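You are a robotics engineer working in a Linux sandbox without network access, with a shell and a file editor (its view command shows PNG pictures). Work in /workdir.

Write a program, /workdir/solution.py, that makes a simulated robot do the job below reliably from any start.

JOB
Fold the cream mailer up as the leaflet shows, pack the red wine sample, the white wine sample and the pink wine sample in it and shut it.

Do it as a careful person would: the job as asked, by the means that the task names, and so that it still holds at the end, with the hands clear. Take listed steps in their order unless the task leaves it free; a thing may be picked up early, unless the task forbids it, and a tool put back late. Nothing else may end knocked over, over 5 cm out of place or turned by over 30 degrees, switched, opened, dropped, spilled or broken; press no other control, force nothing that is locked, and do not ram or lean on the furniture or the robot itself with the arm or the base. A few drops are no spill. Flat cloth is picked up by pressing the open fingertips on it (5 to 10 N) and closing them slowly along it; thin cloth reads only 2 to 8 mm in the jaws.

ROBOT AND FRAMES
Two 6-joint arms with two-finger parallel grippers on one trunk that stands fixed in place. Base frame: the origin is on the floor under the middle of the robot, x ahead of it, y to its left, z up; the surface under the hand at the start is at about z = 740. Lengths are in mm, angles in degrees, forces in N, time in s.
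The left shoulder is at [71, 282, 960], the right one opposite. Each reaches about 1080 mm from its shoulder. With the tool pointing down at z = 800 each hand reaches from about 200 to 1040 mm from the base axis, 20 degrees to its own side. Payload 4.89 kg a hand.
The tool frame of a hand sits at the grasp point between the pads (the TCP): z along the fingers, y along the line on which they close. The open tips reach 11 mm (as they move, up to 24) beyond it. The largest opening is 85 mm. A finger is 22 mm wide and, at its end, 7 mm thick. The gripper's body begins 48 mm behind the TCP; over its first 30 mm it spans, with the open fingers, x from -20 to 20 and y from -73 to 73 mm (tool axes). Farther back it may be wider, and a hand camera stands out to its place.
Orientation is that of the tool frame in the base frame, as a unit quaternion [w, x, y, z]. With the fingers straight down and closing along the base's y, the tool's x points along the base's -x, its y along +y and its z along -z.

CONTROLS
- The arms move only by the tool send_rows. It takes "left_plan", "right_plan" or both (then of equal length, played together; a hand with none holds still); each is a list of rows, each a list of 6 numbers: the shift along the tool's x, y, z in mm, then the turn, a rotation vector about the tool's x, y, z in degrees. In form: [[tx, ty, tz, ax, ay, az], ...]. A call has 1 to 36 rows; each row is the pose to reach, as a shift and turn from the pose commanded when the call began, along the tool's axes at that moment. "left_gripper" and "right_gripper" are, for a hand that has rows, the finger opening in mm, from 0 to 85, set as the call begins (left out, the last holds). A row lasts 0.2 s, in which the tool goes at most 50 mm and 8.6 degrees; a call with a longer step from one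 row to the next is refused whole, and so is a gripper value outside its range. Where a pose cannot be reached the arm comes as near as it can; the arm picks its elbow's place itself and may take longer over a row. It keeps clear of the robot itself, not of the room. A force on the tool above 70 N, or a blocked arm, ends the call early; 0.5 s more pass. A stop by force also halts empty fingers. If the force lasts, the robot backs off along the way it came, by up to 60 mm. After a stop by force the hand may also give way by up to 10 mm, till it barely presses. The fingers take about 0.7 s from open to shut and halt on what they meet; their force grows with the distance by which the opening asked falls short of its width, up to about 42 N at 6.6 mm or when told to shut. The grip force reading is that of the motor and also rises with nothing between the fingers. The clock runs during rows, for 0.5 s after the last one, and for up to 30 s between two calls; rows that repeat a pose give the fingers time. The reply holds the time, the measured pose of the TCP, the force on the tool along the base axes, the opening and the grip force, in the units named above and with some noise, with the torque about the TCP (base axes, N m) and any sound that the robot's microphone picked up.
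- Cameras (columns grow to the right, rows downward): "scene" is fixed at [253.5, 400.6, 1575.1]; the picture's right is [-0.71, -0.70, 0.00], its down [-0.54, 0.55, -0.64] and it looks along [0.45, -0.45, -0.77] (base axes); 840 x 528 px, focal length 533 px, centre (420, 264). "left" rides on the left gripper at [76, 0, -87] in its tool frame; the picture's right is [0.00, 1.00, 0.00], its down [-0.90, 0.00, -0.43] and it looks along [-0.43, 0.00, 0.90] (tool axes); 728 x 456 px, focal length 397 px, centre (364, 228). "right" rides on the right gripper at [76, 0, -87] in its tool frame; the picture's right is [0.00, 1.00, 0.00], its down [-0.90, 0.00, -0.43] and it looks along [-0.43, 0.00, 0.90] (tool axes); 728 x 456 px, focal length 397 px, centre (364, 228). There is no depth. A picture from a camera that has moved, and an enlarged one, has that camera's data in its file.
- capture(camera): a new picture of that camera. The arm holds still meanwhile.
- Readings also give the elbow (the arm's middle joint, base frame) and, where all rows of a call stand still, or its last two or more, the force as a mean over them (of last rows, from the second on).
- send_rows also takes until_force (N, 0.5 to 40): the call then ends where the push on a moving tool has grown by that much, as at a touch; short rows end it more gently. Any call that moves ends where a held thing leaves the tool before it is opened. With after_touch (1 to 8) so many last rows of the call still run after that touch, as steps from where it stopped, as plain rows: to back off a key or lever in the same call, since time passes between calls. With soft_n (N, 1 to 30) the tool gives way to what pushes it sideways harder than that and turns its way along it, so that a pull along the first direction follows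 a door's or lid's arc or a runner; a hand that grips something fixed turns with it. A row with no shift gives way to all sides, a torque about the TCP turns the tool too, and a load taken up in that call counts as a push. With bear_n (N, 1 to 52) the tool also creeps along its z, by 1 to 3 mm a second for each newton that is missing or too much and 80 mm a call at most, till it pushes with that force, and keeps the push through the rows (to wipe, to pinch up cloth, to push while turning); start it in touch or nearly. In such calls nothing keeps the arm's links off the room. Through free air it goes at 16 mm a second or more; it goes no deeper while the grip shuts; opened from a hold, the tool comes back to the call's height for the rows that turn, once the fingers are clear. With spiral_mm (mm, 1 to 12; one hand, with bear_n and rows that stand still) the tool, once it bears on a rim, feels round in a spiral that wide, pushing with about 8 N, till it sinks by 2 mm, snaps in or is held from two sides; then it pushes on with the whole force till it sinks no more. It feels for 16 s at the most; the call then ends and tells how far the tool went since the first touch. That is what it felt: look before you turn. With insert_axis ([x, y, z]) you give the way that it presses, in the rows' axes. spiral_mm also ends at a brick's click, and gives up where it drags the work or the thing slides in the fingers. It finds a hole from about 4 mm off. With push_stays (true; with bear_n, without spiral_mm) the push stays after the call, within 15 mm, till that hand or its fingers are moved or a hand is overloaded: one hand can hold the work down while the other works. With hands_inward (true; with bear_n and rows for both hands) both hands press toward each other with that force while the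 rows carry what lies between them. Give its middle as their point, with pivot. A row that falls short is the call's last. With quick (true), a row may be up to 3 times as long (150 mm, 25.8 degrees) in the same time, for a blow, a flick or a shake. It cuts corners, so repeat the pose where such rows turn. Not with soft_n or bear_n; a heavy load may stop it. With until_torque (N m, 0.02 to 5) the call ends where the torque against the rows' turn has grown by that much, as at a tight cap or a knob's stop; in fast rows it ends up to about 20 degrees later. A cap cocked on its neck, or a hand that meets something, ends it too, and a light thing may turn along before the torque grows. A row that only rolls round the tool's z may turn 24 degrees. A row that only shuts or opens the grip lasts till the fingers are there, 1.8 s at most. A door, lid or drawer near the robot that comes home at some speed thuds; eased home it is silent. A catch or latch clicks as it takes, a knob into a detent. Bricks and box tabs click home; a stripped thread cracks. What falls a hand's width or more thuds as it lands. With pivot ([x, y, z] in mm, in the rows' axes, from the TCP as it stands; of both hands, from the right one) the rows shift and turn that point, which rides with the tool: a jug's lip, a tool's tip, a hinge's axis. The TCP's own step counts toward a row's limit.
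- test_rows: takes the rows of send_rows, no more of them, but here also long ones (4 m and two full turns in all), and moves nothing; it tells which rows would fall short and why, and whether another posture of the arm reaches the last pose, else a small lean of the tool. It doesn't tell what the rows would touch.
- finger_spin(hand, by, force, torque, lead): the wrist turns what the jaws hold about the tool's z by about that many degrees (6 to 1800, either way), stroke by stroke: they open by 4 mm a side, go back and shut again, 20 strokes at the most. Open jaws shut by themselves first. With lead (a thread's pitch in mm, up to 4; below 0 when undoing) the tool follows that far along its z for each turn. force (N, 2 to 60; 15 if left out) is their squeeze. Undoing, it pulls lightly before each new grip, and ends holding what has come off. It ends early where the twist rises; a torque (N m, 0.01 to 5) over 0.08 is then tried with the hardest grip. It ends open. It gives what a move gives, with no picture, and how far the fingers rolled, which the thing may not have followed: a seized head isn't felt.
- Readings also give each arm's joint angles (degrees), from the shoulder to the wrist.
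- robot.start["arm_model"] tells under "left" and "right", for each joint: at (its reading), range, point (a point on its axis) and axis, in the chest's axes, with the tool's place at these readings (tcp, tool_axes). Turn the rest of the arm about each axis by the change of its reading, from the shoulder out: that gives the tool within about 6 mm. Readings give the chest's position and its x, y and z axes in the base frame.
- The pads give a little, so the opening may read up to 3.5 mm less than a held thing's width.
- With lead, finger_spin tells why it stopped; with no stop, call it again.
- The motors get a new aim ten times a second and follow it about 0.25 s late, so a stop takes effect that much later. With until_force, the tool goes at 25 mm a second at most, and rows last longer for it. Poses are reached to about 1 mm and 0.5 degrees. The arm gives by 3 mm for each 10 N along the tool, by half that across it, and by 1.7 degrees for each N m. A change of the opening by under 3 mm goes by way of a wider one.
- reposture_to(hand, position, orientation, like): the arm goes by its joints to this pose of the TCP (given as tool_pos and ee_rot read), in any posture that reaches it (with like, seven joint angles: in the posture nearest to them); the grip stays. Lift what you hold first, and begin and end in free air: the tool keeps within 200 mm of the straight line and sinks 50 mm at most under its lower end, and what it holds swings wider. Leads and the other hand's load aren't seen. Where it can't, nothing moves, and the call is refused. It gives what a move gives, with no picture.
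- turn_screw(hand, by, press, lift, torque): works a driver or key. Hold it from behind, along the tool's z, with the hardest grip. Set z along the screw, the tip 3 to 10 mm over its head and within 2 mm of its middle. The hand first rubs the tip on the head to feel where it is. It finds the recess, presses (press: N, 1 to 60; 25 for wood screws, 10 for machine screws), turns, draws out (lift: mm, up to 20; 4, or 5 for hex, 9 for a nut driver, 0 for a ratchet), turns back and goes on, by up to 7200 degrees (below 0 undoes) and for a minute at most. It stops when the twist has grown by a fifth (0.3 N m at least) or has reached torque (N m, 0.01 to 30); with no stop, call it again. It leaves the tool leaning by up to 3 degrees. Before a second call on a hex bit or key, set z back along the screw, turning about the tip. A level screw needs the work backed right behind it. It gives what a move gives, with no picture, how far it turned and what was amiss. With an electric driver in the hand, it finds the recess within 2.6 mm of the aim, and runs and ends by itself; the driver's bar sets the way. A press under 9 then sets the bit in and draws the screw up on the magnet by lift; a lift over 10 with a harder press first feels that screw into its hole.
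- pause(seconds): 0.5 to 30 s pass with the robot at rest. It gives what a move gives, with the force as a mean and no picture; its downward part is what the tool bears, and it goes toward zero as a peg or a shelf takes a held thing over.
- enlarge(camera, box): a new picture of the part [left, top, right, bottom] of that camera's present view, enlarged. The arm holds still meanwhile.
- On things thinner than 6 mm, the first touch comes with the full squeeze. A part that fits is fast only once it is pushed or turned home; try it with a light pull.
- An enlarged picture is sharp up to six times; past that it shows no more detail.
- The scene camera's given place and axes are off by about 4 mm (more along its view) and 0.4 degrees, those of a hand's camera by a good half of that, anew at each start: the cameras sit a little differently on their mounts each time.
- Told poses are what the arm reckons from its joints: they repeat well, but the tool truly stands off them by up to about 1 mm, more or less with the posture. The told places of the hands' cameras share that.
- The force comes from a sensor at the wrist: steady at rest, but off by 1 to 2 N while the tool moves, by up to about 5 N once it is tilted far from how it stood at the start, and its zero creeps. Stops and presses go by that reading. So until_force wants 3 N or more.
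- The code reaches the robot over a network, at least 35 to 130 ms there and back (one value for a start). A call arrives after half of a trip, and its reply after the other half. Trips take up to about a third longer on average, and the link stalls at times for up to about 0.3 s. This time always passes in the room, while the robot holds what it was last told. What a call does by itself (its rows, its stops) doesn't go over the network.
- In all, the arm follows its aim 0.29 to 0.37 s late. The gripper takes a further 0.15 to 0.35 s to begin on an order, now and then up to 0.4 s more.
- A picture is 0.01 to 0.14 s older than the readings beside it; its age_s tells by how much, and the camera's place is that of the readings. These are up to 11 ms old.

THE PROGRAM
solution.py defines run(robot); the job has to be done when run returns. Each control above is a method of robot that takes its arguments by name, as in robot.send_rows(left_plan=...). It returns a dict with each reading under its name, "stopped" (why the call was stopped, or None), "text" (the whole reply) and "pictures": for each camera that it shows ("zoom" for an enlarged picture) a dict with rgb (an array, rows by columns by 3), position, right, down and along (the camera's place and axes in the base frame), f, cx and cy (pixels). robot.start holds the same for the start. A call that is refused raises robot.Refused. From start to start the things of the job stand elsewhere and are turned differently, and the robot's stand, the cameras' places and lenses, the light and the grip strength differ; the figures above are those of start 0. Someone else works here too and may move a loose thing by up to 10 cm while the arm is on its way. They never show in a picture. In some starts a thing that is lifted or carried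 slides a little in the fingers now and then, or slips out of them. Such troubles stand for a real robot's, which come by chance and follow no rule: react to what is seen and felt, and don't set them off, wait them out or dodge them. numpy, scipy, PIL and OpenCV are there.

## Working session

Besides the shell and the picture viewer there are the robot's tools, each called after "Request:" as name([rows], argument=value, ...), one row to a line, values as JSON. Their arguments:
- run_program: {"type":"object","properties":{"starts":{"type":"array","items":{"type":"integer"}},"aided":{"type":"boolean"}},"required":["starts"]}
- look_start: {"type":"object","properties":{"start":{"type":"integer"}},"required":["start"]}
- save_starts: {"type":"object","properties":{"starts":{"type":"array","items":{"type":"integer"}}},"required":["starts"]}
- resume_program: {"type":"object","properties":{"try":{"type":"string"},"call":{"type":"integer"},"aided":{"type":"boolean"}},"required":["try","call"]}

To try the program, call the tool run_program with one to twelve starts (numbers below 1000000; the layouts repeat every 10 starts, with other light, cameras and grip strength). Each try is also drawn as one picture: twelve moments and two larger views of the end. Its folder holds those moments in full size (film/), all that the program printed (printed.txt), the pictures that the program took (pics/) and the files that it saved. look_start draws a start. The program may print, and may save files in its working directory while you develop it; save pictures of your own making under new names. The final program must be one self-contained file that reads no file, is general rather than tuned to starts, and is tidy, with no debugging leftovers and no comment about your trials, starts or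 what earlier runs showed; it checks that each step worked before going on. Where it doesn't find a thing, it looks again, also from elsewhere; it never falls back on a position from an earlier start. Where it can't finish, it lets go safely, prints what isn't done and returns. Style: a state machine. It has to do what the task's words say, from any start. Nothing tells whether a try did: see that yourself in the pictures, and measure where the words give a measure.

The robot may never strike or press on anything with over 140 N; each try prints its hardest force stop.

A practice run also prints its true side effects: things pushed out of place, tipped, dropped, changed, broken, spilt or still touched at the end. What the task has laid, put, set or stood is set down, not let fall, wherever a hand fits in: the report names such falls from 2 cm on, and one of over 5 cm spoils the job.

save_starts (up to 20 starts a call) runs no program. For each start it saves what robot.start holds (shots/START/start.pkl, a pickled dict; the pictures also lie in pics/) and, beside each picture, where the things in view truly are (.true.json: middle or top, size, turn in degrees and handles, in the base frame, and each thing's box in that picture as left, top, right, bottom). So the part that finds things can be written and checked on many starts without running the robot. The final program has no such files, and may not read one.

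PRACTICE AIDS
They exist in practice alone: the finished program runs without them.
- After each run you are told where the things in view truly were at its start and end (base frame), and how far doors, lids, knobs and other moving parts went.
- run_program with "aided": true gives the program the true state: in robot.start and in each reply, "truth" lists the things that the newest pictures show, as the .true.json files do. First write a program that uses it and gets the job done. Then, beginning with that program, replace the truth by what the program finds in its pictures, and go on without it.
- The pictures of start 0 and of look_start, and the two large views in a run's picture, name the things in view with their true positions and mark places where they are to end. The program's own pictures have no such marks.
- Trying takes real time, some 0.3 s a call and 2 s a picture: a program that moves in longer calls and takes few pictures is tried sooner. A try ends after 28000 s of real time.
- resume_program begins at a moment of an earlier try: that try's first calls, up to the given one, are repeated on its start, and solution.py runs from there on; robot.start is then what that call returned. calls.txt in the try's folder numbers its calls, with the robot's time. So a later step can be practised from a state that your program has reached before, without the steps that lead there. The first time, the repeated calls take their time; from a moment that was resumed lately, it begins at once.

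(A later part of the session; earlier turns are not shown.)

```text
truly, parts that move: cream mailer right inner wall turns from 90 (shut) to 0 (open) degrees: 0 at the start, 0 to 110.6 on the way, 89.3 at the end; cream mailer tuck flap turns from 90 (shut) to 0 (open) degrees: -0 at the start, -0.7 to 120.3 on the way, 87 at the end; cream mailer right wall top turns from 90 (shut) to 0 (open) degrees: 0 at the start, 0 to 93.3 on the way, 90.1 at the end; cream mailer left lid wing turns from 90 (shut) to 0 (open) degrees: 0 at the start, 0 to 167.1 on the way, 89.1 at the end; cream mailer lid turns from 90 (shut) to 0 (open) degrees: -0 at the start, -1.8 to 92.5 on the way, 92.5 at the end; cream mailer right outer wall turns from 90 (shut) to 0 (open) degrees: -0 at the start, -0 to 93.8 on the way, 89.6 at the end; cream mailer right front ear turns from 90 (shut) to 0 (open) degrees: -0 at the start, -3.6 to 158.9 on the way, 89.5 at the end; cream mailer right back ear turns from 90 (shut) to 0 (open) degrees: 0 at the start, -0.9 to 156.8 on the way, 89.5 at the end
The mailer is folded, packed and shut.

start 71506: the program ran to its end; ended at 639 s after 337 calls; force stops 0; side effects: none; picture: runs/068_start71506/film.png
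truly, at the start (base frame, mm): cream mailer middle [754.0, 69.0, 741.0], turned -52.0 degrees; red wine sample middle [709.0, 401.0, 748.0], turned -114.0 degrees; cream mailer inside top [757.0, 72.0, 743.0], turned -52.0 degrees; white wine sample middle [888.0, 410.0, 748.0], turned -69.0 degrees; pink wine sample middle [749.0, -397.0, 748.0], turned 177.0 degrees; cream mailer left inner wall middle [626.0, 232.0, 741.0], turned to 0.0 degrees (shut 90.0, open 0.0); cream mailer left wall top middle [647.0, 204.0, 741.0], turned to -0.0 degrees (shut 90.0, open 0.0); cream mailer left back ear middle [746.0, 224.0, 741.0], turned to 0.0 degrees (shut 90.0, open 0.0); cream mailer left outer wall middle [670.0, 176.0, 741.0], turned to -0.0 degrees (shut 90.0, open 0.0); cream mailer left lid wing middle [824.0, 272.0, 741.0], turned to 0.0 degrees (shut 90.0, open 0.0); cream mailer front wall middle [683.0, 13.0, 741.0], turned to 0.0 degrees (shut 90.0, open 0.0); cream mailer right front ear middle [761.0, -85.0, 741.0], turned to -0.0 degrees (shut 90.0, open 0.0); cream mailer left front ear middle [605.0, 113.0, 741.0], turned to -0.0 degrees (shut 90.0, open 0.0); cream mailer back wall middle [825.0, 126.0, 741.0], turned to -0.0 degrees (shut 90.0, open 0.0); cream mailer right outer wall middle [838.0, -38.0, 741.0], turned to -0.0 degrees (shut 90.0, open 0.0); cream mailer lid middle [896.0, 181.0, 741.0], turned to -0.0 degrees (shut 90.0, open 0.0)
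truly, at the end (base frame, mm): cream mailer left wall top middle [691.0, 119.0, 806.0], turned to 92.1 degrees (shut 90.0, open 0.0); cream mailer right wall top middle [695.0, -82.0, 806.0], turned to 91.8 degrees (shut 90.0, open 0.0); cream mailer left lid wing middle [693.0, 111.0, 782.0], turned to 89.0 degrees (shut 90.0, open 0.0); cream mailer right lid wing middle [697.0, -74.0, 782.0], turned to 89.0 degrees (shut 90.0, open 0.0); cream mailer left outer wall middle [691.0, 122.0, 774.0], turned to 89.6 degrees (shut 90.0, open 0.0); cream mailer right outer wall middle [695.0, -85.0, 774.0], turned to 89.6 degrees (shut 90.0, open 0.0); cream mailer left inner wall middle [691.0, 115.0, 774.0], turned to 87.3 degrees (shut 90.0, open 0.0); cream mailer right inner wall middle [695.0, -78.0, 774.0], turned to 87.6 degrees (shut 90.0, open 0.0); cream mailer lid middle [695.0, 19.0, 806.0], turned to 91.2 degrees (shut 90.0, open 0.0); cream mailer tuck flap middle [638.0, 17.0, 776.0], turned to 88.4 degrees (shut 90.0, open 0.0); cream mailer front wall middle [635.0, 17.0, 774.0], turned to 90.8 degrees (shut 90.0, open 0.0); cream mailer back wall middle [752.0, 20.0, 774.0], turned to 89.5 degrees (shut 90.0, open 0.0)
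truly, parts that move: cream mailer left inner wall turns from 90 (shut) to 0 (open) degrees: 0 at the start, 0 to 111.4 on the way, 87.3 at the end; cream mailer left wall top turns from 90 (shut) to 0 (open) degrees: -0 at the start, -0 to 94.2 on the way, 92.1 at the end; cream mailer left back ear turns from 90 (shut) to 0 (open) degrees: 0 at the start, -1 to 154.5 on the way, 89.5 at the end; cream mailer left outer wall turns from 90 (shut) to 0 (open) degrees: -0 at the start, -0 to 93.6 on the way, 89.6 at the end; cream mailer left lid wing turns from 90 (shut) to 0 (open) degrees: 0 at the start, 0 to 169.4 on the way, 89 at the end; cream mailer front wall turns from 90 (shut) to 0 (open) degrees: 0 at the start, 0 to 137 on the way, 90.8 at the end; cream mailer right front ear turns from 90 (shut) to 0 (open) degrees: -0 at the start, -4.3 to 156.9 on the way, 89.5 at the end; cream mailer left front ear turns from 90 (shut) to 0 (open) degrees: -0 at the start, -4.3 to 161.5 on the way, 89.5 at the end
The mailer is folded, packed and shut.

start 83617: the program ran to its end; ended at 699 s after 371 calls; force stops 0; side effects: none; picture: runs/068_start83617/film.png
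truly, at the start (base frame, mm): cream mailer middle [740.0, -12.0, 741.0], turned -75.0 degrees; red wine sample middle [933.0, 243.0, 748.0], turned 167.0 degrees; cream mailer inside top [744.0, -11.0, 743.0], turned -75.0 degrees; white wine sample middle [753.0, 427.0, 748.0], turned 102.0 degrees; pink wine sample middle [780.0, -322.0, 748.0], turned -84.0 degrees; cream mailer right front ear middle [685.0, -156.0, 741.0], turned to -0.0 degrees (shut 90.0, open 0.0); cream mailer right inner wall middle [792.0, -212.0, 741.0], turned to 0.0 degrees (shut 90.0, open 0.0); cream mailer left inner wall middle [687.0, 189.0, 741.0], turned to 0.0 degrees (shut 90.0, open 0.0); cream mailer right wall top middle [783.0, -178.0, 741.0], turned to 0.0 degrees (shut 90.0, open 0.0); cream mailer left front ear middle [621.0, 88.0, 741.0], turned to -0.0 degrees (shut 90.0, open 0.0); cream mailer left wall top middle [696.0, 155.0, 741.0], turned to 0.0 degrees (shut 90.0, open 0.0); cream mailer right outer wall middle [774.0, -143.0, 741.0], turned to -0.0 degrees (shut 90.0, open 0.0); cream mailer left outer wall middle [705.0, 120.0, 741.0], turned to -0.0 degrees (shut 90.0, open 0.0); cream mailer front wall middle [652.0, -35.0, 741.0], turned to 0.0 degrees (shut 90.0, open 0.0); cream mailer right back ear middle [858.0, -111.0, 741.0], turned to 0.0 degrees (shut 90.0, open 0.0); cream mailer left back ear middle [795.0, 133.0, 741.0], turned to 0.0 degrees (shut 90.0, open 0.0)
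truly, at the end (base frame, mm): cream mailer left wall top middle [693.0, 78.0, 806.0], turned to 91.9 degrees (shut 90.0, open 0.0); cream mailer right wall top middle [701.0, -123.0, 806.0], turned to 92.2 degrees (shut 90.0, open 0.0); cream mailer left lid wing middle [695.0, 70.0, 782.0], turned to 89.0 degrees (shut 90.0, open 0.0); cream mailer right lid wing middle [703.0, -115.0, 781.0], turned to 89.0 degrees (shut 90.0, open 0.0); cream mailer left outer wall middle [693.0, 81.0, 774.0], turned to 89.6 degrees (shut 90.0, open 0.0); cream mailer left inner wall middle [693.0, 74.0, 774.0], turned to 87.4 degrees (shut 90.0, open 0.0); cream mailer right outer wall middle [702.0, -126.0, 774.0], turned to 89.6 degrees (shut 90.0, open 0.0); cream mailer right inner wall middle [701.0, -119.0, 774.0], turned to 87.2 degrees (shut 90.0, open 0.0); cream mailer lid middle [699.0, -22.0, 806.0], turned to 91.4 degrees (shut 90.0, open 0.0); cream mailer tuck flap middle [642.0, -25.0, 776.0], turned to 88.2 degrees (shut 90.0, open 0.0); cream mailer front wall middle [639.0, -25.0, 774.0], turned to 90.7 degrees (shut 90.0, open 0.0); cream mailer back wall middle [756.0, -20.0, 774.0], turned to 89.5 degrees (shut 90.0, open 0.0)
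truly, parts that move: cream mailer right front ear turns from 90 (shut) to 0 (open) degrees: -0 at the start, -5 to 155.8 on the way, 89.5 at the end; cream mailer right inner wall turns from 90 (shut) to 0 (open) degrees: 0 at the start, 0 to 109.4 on the way, 87.2 at the end; cream mailer left inner wall turns from 90 (shut) to 0 (open) degrees: 0 at the start, 0 to 109.7 on the way, 87.4 at the end; cream mailer right wall top turns from 90 (shut) to 0 (open) degrees: 0 at the start, 0 to 99.2 on the way, 92.2 at the end; cream mailer left front ear turns from 90 (shut) to 0 (open) degrees: -0 at the start, -5 to 159.4 on the way, 89.5 at the end; cream mailer left wall top turns from 90 (shut) to 0 (open) degrees: 0 at the start, 0 to 99.3 on the way, 91.9 at the end; cream mailer right outer wall turns from 90 (shut) to 0 (open) degrees: -0 at the start, -0 to 92.4 on the way, 89.6 at the end; cream mailer left outer wall turns from 90 (shut) to 0 (open) degrees: -0 at the start, -0 to 93.3 on the way, 89.6 at the end
fetch_bottle: a move was stopped: stopped in row 12 (left hand): the held thing left the tool; the commanded pose is now the measured one
The mailer is folded, packed and shut.

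start 94728: the program ran to its end; ended at 737 s after 414 calls; force stops 0; side effects: none; picture: runs/068_start94728/film.png
truly, at the start (base frame, mm): cream mailer middle [724.0, -12.0, 741.0], turned -71.0 degrees; red wine sample middle [803.0, 294.0, 748.0], turned 35.0 degrees; cream mailer inside top [728.0, -11.0, 743.0], turned -71.0 degrees; white wine sample middle [664.0, 323.0, 748.0], turned -63.0 degrees; pink wine sample middle [703.0, -400.0, 748.0], turned 3.0 degrees; cream mailer left inner wall middle [657.0, 184.0, 741.0], turned to 0.0 degrees (shut 90.0, open 0.0); cream mailer left wall top middle [668.0, 150.0, 741.0], turned to 0.0 degrees (shut 90.0, open 0.0); cream mailer left outer wall middle [680.0, 117.0, 741.0], turned to -0.0 degrees (shut 90.0, open 0.0); cream mailer left front ear middle [598.0, 78.0, 741.0], turned to -0.0 degrees (shut 90.0, open 0.0); cream mailer right front ear middle [681.0, -160.0, 741.0], turned to -0.0 degrees (shut 90.0, open 0.0); cream mailer left back ear middle [768.0, 136.0, 741.0], turned to 0.0 degrees (shut 90.0, open 0.0); cream mailer front wall middle [638.0, -42.0, 741.0], turned to 0.0 degrees (shut 90.0, open 0.0); cream mailer right outer wall middle [769.0, -141.0, 741.0], turned to -0.0 degrees (shut 90.0, open 0.0); cream mailer right wall top middle [780.0, -174.0, 741.0], turned to 0.0 degrees (shut 90.0, open 0.0); cream mailer right inner wall middle [792.0, -208.0, 741.0], turned to 0.0 degrees (shut 90.0, open 0.0); cream mailer left lid wing middle [857.0, 157.0, 741.0], turned to 0.0 degrees (shut 90.0, open 0.0)
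truly, at the end (base frame, mm): cream mailer right wall top middle [693.0, -101.0, 807.0], turned to 89.5 degrees (shut 90.0, open 0.0); cream mailer left wall top middle [694.0, 100.0, 807.0], turned to 90.1 degrees (shut 90.0, open 0.0); cream mailer right lid wing middle [696.0, -93.0, 781.0], turned to 89.0 degrees (shut 90.0, open 0.0); cream mailer left lid wing middle [696.0, 92.0, 781.0], turned to 89.0 degrees (shut 90.0, open 0.0); cream mailer right outer wall middle [693.0, -104.0, 774.0], turned to 89.6 degrees (shut 90.0, open 0.0); cream mailer left outer wall middle [694.0, 103.0, 774.0], turned to 89.6 degrees (shut 90.0, open 0.0); cream mailer right inner wall middle [693.0, -97.0, 775.0], turned to 89.8 degrees (shut 90.0, open 0.0); cream mailer left inner wall middle [694.0, 96.0, 775.0], turned to 89.2 degrees (shut 90.0, open 0.0); cream mailer lid middle [696.0, -1.0, 806.0], turned to 92.1 degrees (shut 90.0, open 0.0); cream mailer tuck flap middle [639.0, 0.0, 775.0], turned to 87.4 degrees (shut 90.0, open 0.0); cream mailer front wall middle [635.0, 0.0, 774.0], turned to 90.4 degrees (shut 90.0, open 0.0); cream mailer back wall middle [752.0, -1.0, 774.0], turned to 88.8 degrees (shut 90.0, open 0.0)
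truly, parts that move: cream mailer left inner wall turns from 90 (shut) to 0 (open) degrees: 0 at the start, 0 to 109.8 on the way, 89.2 at the end; cream mailer left wall top turns from 90 (shut) to 0 (open) degrees: 0 at the start, 0 to 99.1 on the way, 90.1 at the end; cream mailer left outer wall turns from 90 (shut) to 0 (open) degrees: -0 at the start, -0 to 92.8 on the way, 89.6 at the end; cream mailer left front ear turns from 90 (shut) to 0 (open) degrees: -0 at the start, -5.3 to 159.7 on the way, 89.5 at the end; cream mailer right front ear turns from 90 (shut) to 0 (open) degrees: -0 at the start, -5.3 to 161.2 on the way, 89.5 at the end; cream mailer left back ear turns from 90 (shut) to 0 (open) degrees: 0 at the start, -0.7 to 155.1 on the way, 89.5 at the end; cream mailer front wall turns from 90 (shut) to 0 (open) degrees: 0 at the start, 0 to 137.6 on the way, 90.4 at the end; cream mailer right outer wall turns from 90 (shut) to 0 (open) degrees: -0 at the start, -0 to 93.5 on the way, 89.6 at the end
fetch_bottle: a move was stopped: stopped in row 3 (left hand): the held thing left the tool; the commanded pose is now the measured one
fetch_bottle: a move was stopped: stopped in row 14 (right hand): the held thing left the tool; the commanded pose is now the measured one
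The mailer is folded, packed and shut.

start 105839: the program ran to its end; ended at 701 s after 364 calls; force stops 0; side effects: none; picture: runs/068_start105839/film.png
truly, at the start (base frame, mm): cream mailer middle [836.0, 54.0, 741.0], turned 55.0 degrees; red wine sample middle [878.0, 386.0, 748.0], turned 83.0 degrees; cream mailer inside top [832.0, 56.0, 743.0], turned 55.0 degrees; white wine sample middle [773.0, 548.0, 748.0], turned 139.0 degrees; pink wine sample middle [780.0, -266.0, 748.0], turned 85.0 degrees; cream mailer tuck flap middle [617.0, 206.0, 741.0], turned to -0.0 degrees (shut 90.0, open 0.0); cream mailer left inner wall middle [718.0, -116.0, 741.0], turned to 0.0 degrees (shut 90.0, open 0.0); cream mailer left wall top middle [738.0, -87.0, 741.0], turned to 0.0 degrees (shut 90.0, open 0.0); cream mailer left back ear middle [690.0, 2.0, 741.0], turned to 0.0 degrees (shut 90.0, open 0.0); cream mailer lid middle [687.0, 157.0, 741.0], turned to -0.0 degrees (shut 90.0, open 0.0); cream mailer left lid wing middle [621.0, 62.0, 741.0], turned to 0.0 degrees (shut 90.0, open 0.0); cream mailer left outer wall middle [758.0, -58.0, 741.0], turned to -0.0 degrees (shut 90.0, open 0.0); cream mailer right lid wing middle [753.0, 253.0, 741.0], turned to 0.0 degrees (shut 90.0, open 0.0); cream mailer left front ear middle [838.0, -101.0, 741.0], turned to -0.0 degrees (shut 90.0, open 0.0); cream mailer back wall middle [761.0, 106.0, 741.0], turned to -0.0 degrees (shut 90.0, open 0.0); cream mailer right back ear middle [834.0, 209.0, 741.0], turned to 0.0 degrees (shut 90.0, open 0.0)
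truly, at the end (base frame, mm): cream mailer right wall top middle [693.0, -92.0, 806.0], turned to 92.4 degrees (shut 90.0, open 0.0); cream mailer left wall top middle [689.0, 108.0, 806.0], turned to 91.0 degrees (shut 90.0, open 0.0); cream mailer right lid wing middle [695.0, -84.0, 781.0], turned to 89.1 degrees (shut 90.0, open 0.0); cream mailer left lid wing middle [692.0, 100.0, 781.0], turned to 89.1 degrees (shut 90.0, open 0.0); cream mailer right outer wall middle [693.0, -95.0, 774.0], turned to 89.6 degrees (shut 90.0, open 0.0); cream mailer left outer wall middle [689.0, 112.0, 774.0], turned to 89.6 degrees (shut 90.0, open 0.0); cream mailer right inner wall middle [693.0, -88.0, 774.0], turned to 87.0 degrees (shut 90.0, open 0.0); cream mailer left inner wall middle [689.0, 104.0, 774.0], turned to 88.4 degrees (shut 90.0, open 0.0); cream mailer lid middle [694.0, 8.0, 805.0], turned to 92.1 degrees (shut 90.0, open 0.0); cream mailer tuck flap middle [636.0, 7.0, 775.0], turned to 87.5 degrees (shut 90.0, open 0.0); cream mailer front wall middle [633.0, 7.0, 774.0], turned to 90.7 degrees (shut 90.0, open 0.0); cream mailer back wall middle [750.0, 9.0, 774.0], turned to 89.3 degrees (shut 90.0, open 0.0)
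truly, parts that move: cream mailer tuck flap turns from 90 (shut) to 0 (open) degrees: -0 at the start, -0.6 to 118.4 on the way, 87.5 at the end; cream mailer left inner wall turns from 90 (shut) to 0 (open) degrees: 0 at the start, 0 to 109.7 on the way, 88.4 at the end; cream mailer left wall top turns from 90 (shut) to 0 (open) degrees: 0 at the start, 0 to 99.1 on the way, 91 at the end; cream mailer left back ear turns from 90 (shut) to 0 (open) degrees: 0 at the start, -1.7 to 155.1 on the way, 89.5 at the end; cream mailer lid turns from 90 (shut) to 0 (open) degrees: -0 at the start, -3.1 to 92.1 on the way, 92.1 at the end; cream mailer left lid wing turns from 90 (shut) to 0 (open) degrees: 0 at the start, 0 to 167.6 on the way, 89.1 at the end; cream mailer left outer wall turns from 90 (shut) to 0 (open) degrees: -0 at the start, -0 to 93.7 on the way, 89.6 at the end; cream mailer right lid wing turns from 90 (shut) to 0 (open) degrees: 0 at the start, 0 to 167 on the way, 89.1 at the end
The mailer is folded, packed and shut.
```

```bash
cd /workdir; ls runs/068_start11240/pics | tail -24 | tr '\n' ' '; echo; ls runs/068_start11240/film | tr '\n' ' '; python3 - <<'EOF'
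import glob, json, cv2, numpy as np
tiles=[]
for s in (11240,20751,31862,44073,57384,68495,71506,83617,94728,105839):
    P=sorted(glob.glob(f'runs/068_start{s}/pics/*_right.png'))
    pair=[]
    for p in (P[-3],P[-1]):
        im=cv2.imread(p); h,w=im.shape[:2]
        im=cv2.resize(im[int(h*.1):int(h*.85),int(w*.25):int(w*.8)],(380,325))
        cv2.putText(im,str(s),(5,22),0,.7,(255,255,255),2); pair.append(im)
    tiles.append(np.vstack(pair))
cv2.imwrite('pics/final_check2.png',np.vstack([np.hstack(tiles[:5]),np.hstack(tiles[5:])]))
EOF
cmp solution.py runs/068_start11240/solution.py && echo "solution.py is the tested file"
```

```text
333_left.json 333_left.png 342_left.json 342_left.png 343_right.json 343_right.png 346_right.json 346_right.png 355_left.json 355_left.png 356_right.json 356_right.png 358_right.json 358_right.png 369_left.json 369_left.png 370_right.json 370_right.png 372_right.json 372_right.png 385_left.json 385_left.png 386_right.json 386_right.png 
00_0s.png 01_22s.png 02_59s.png 03_88s.png 04_115s.png 05_143s.png 06_193s.png 07_241s.png 08_305s.png 09_386s.png 10_509s.png 11_613s.png solution.py is the tested file
```

View /workdir/pics/final_check2.png

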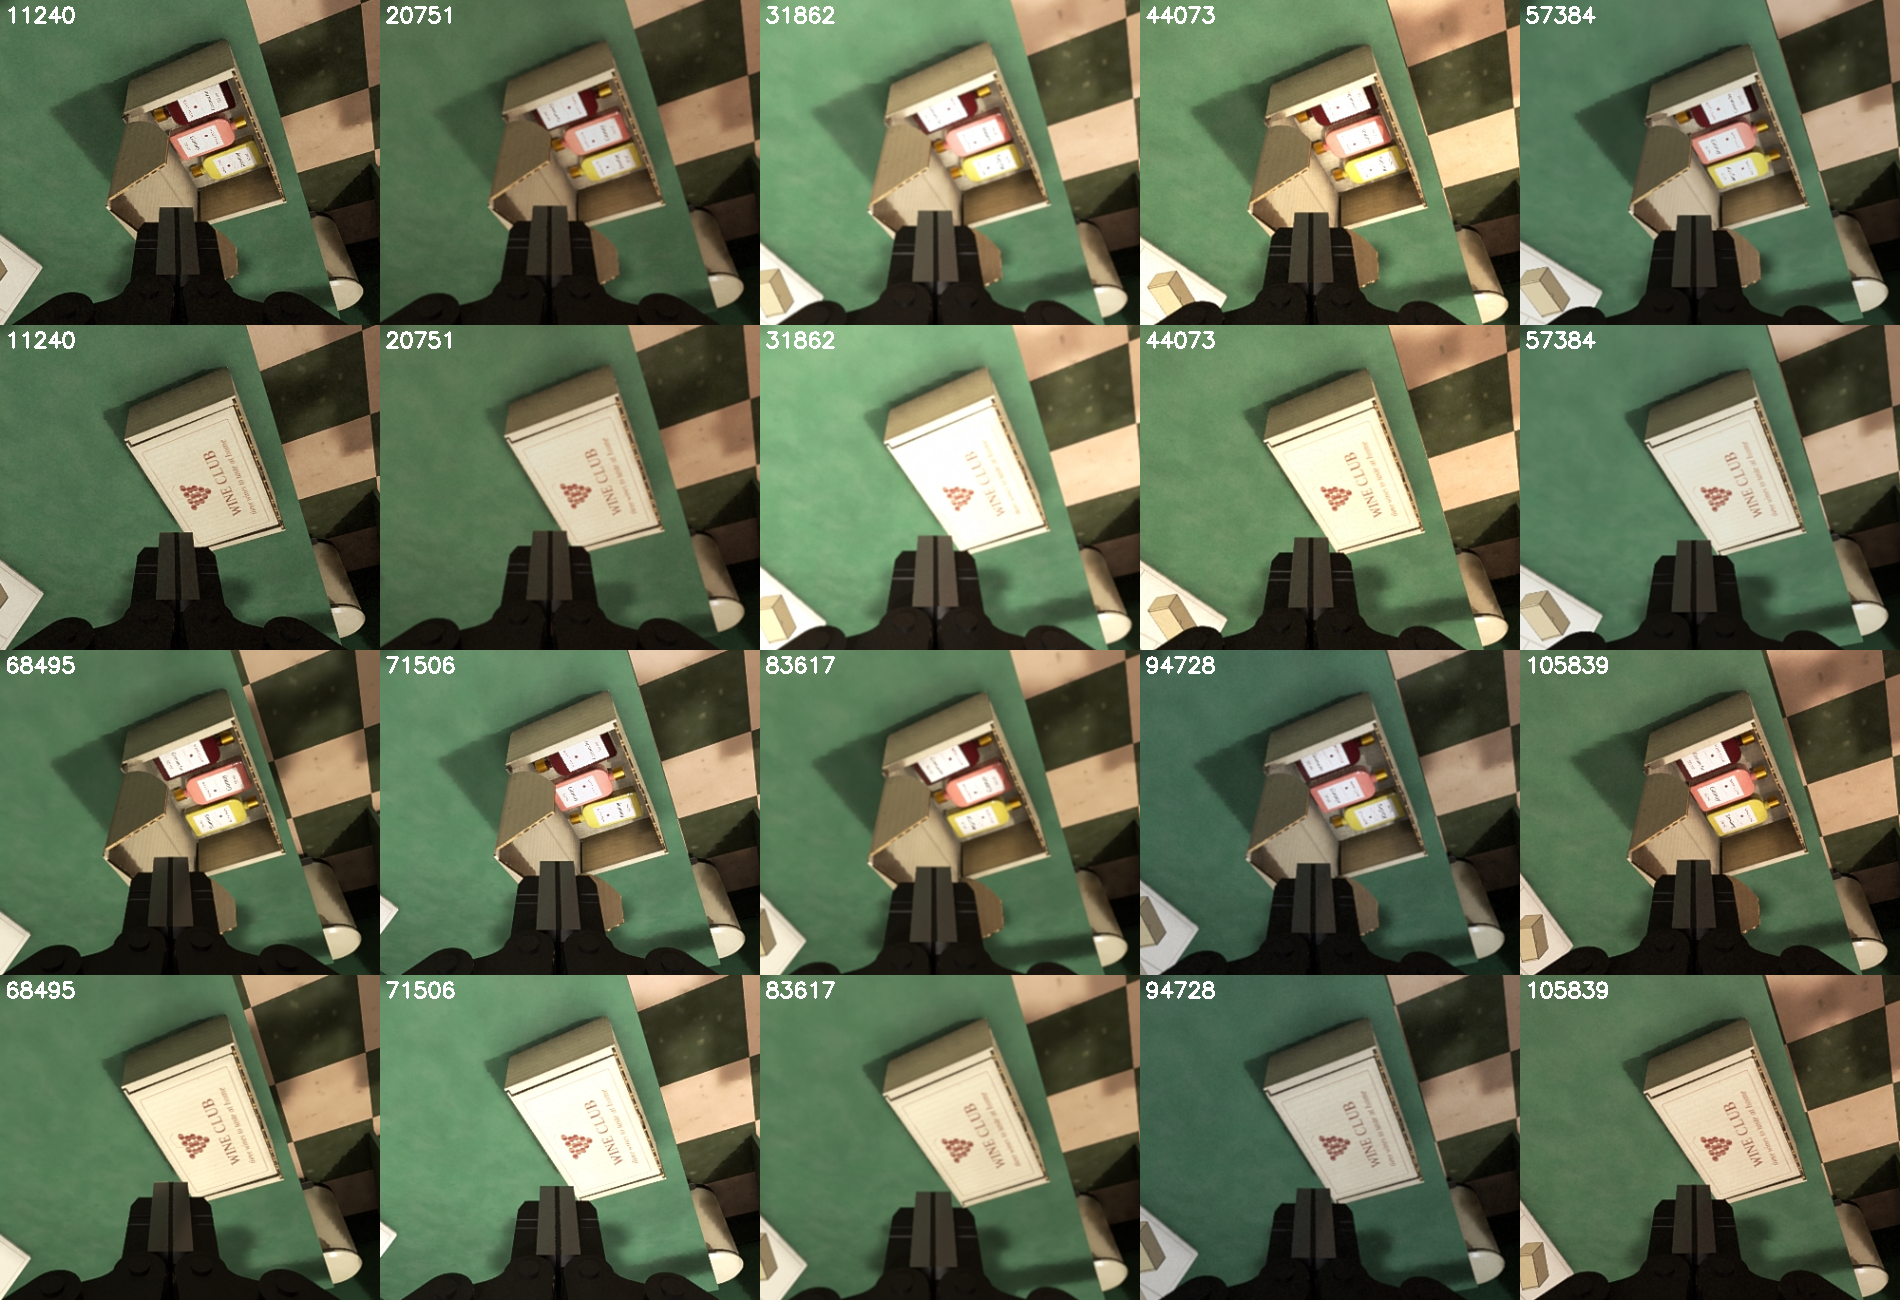

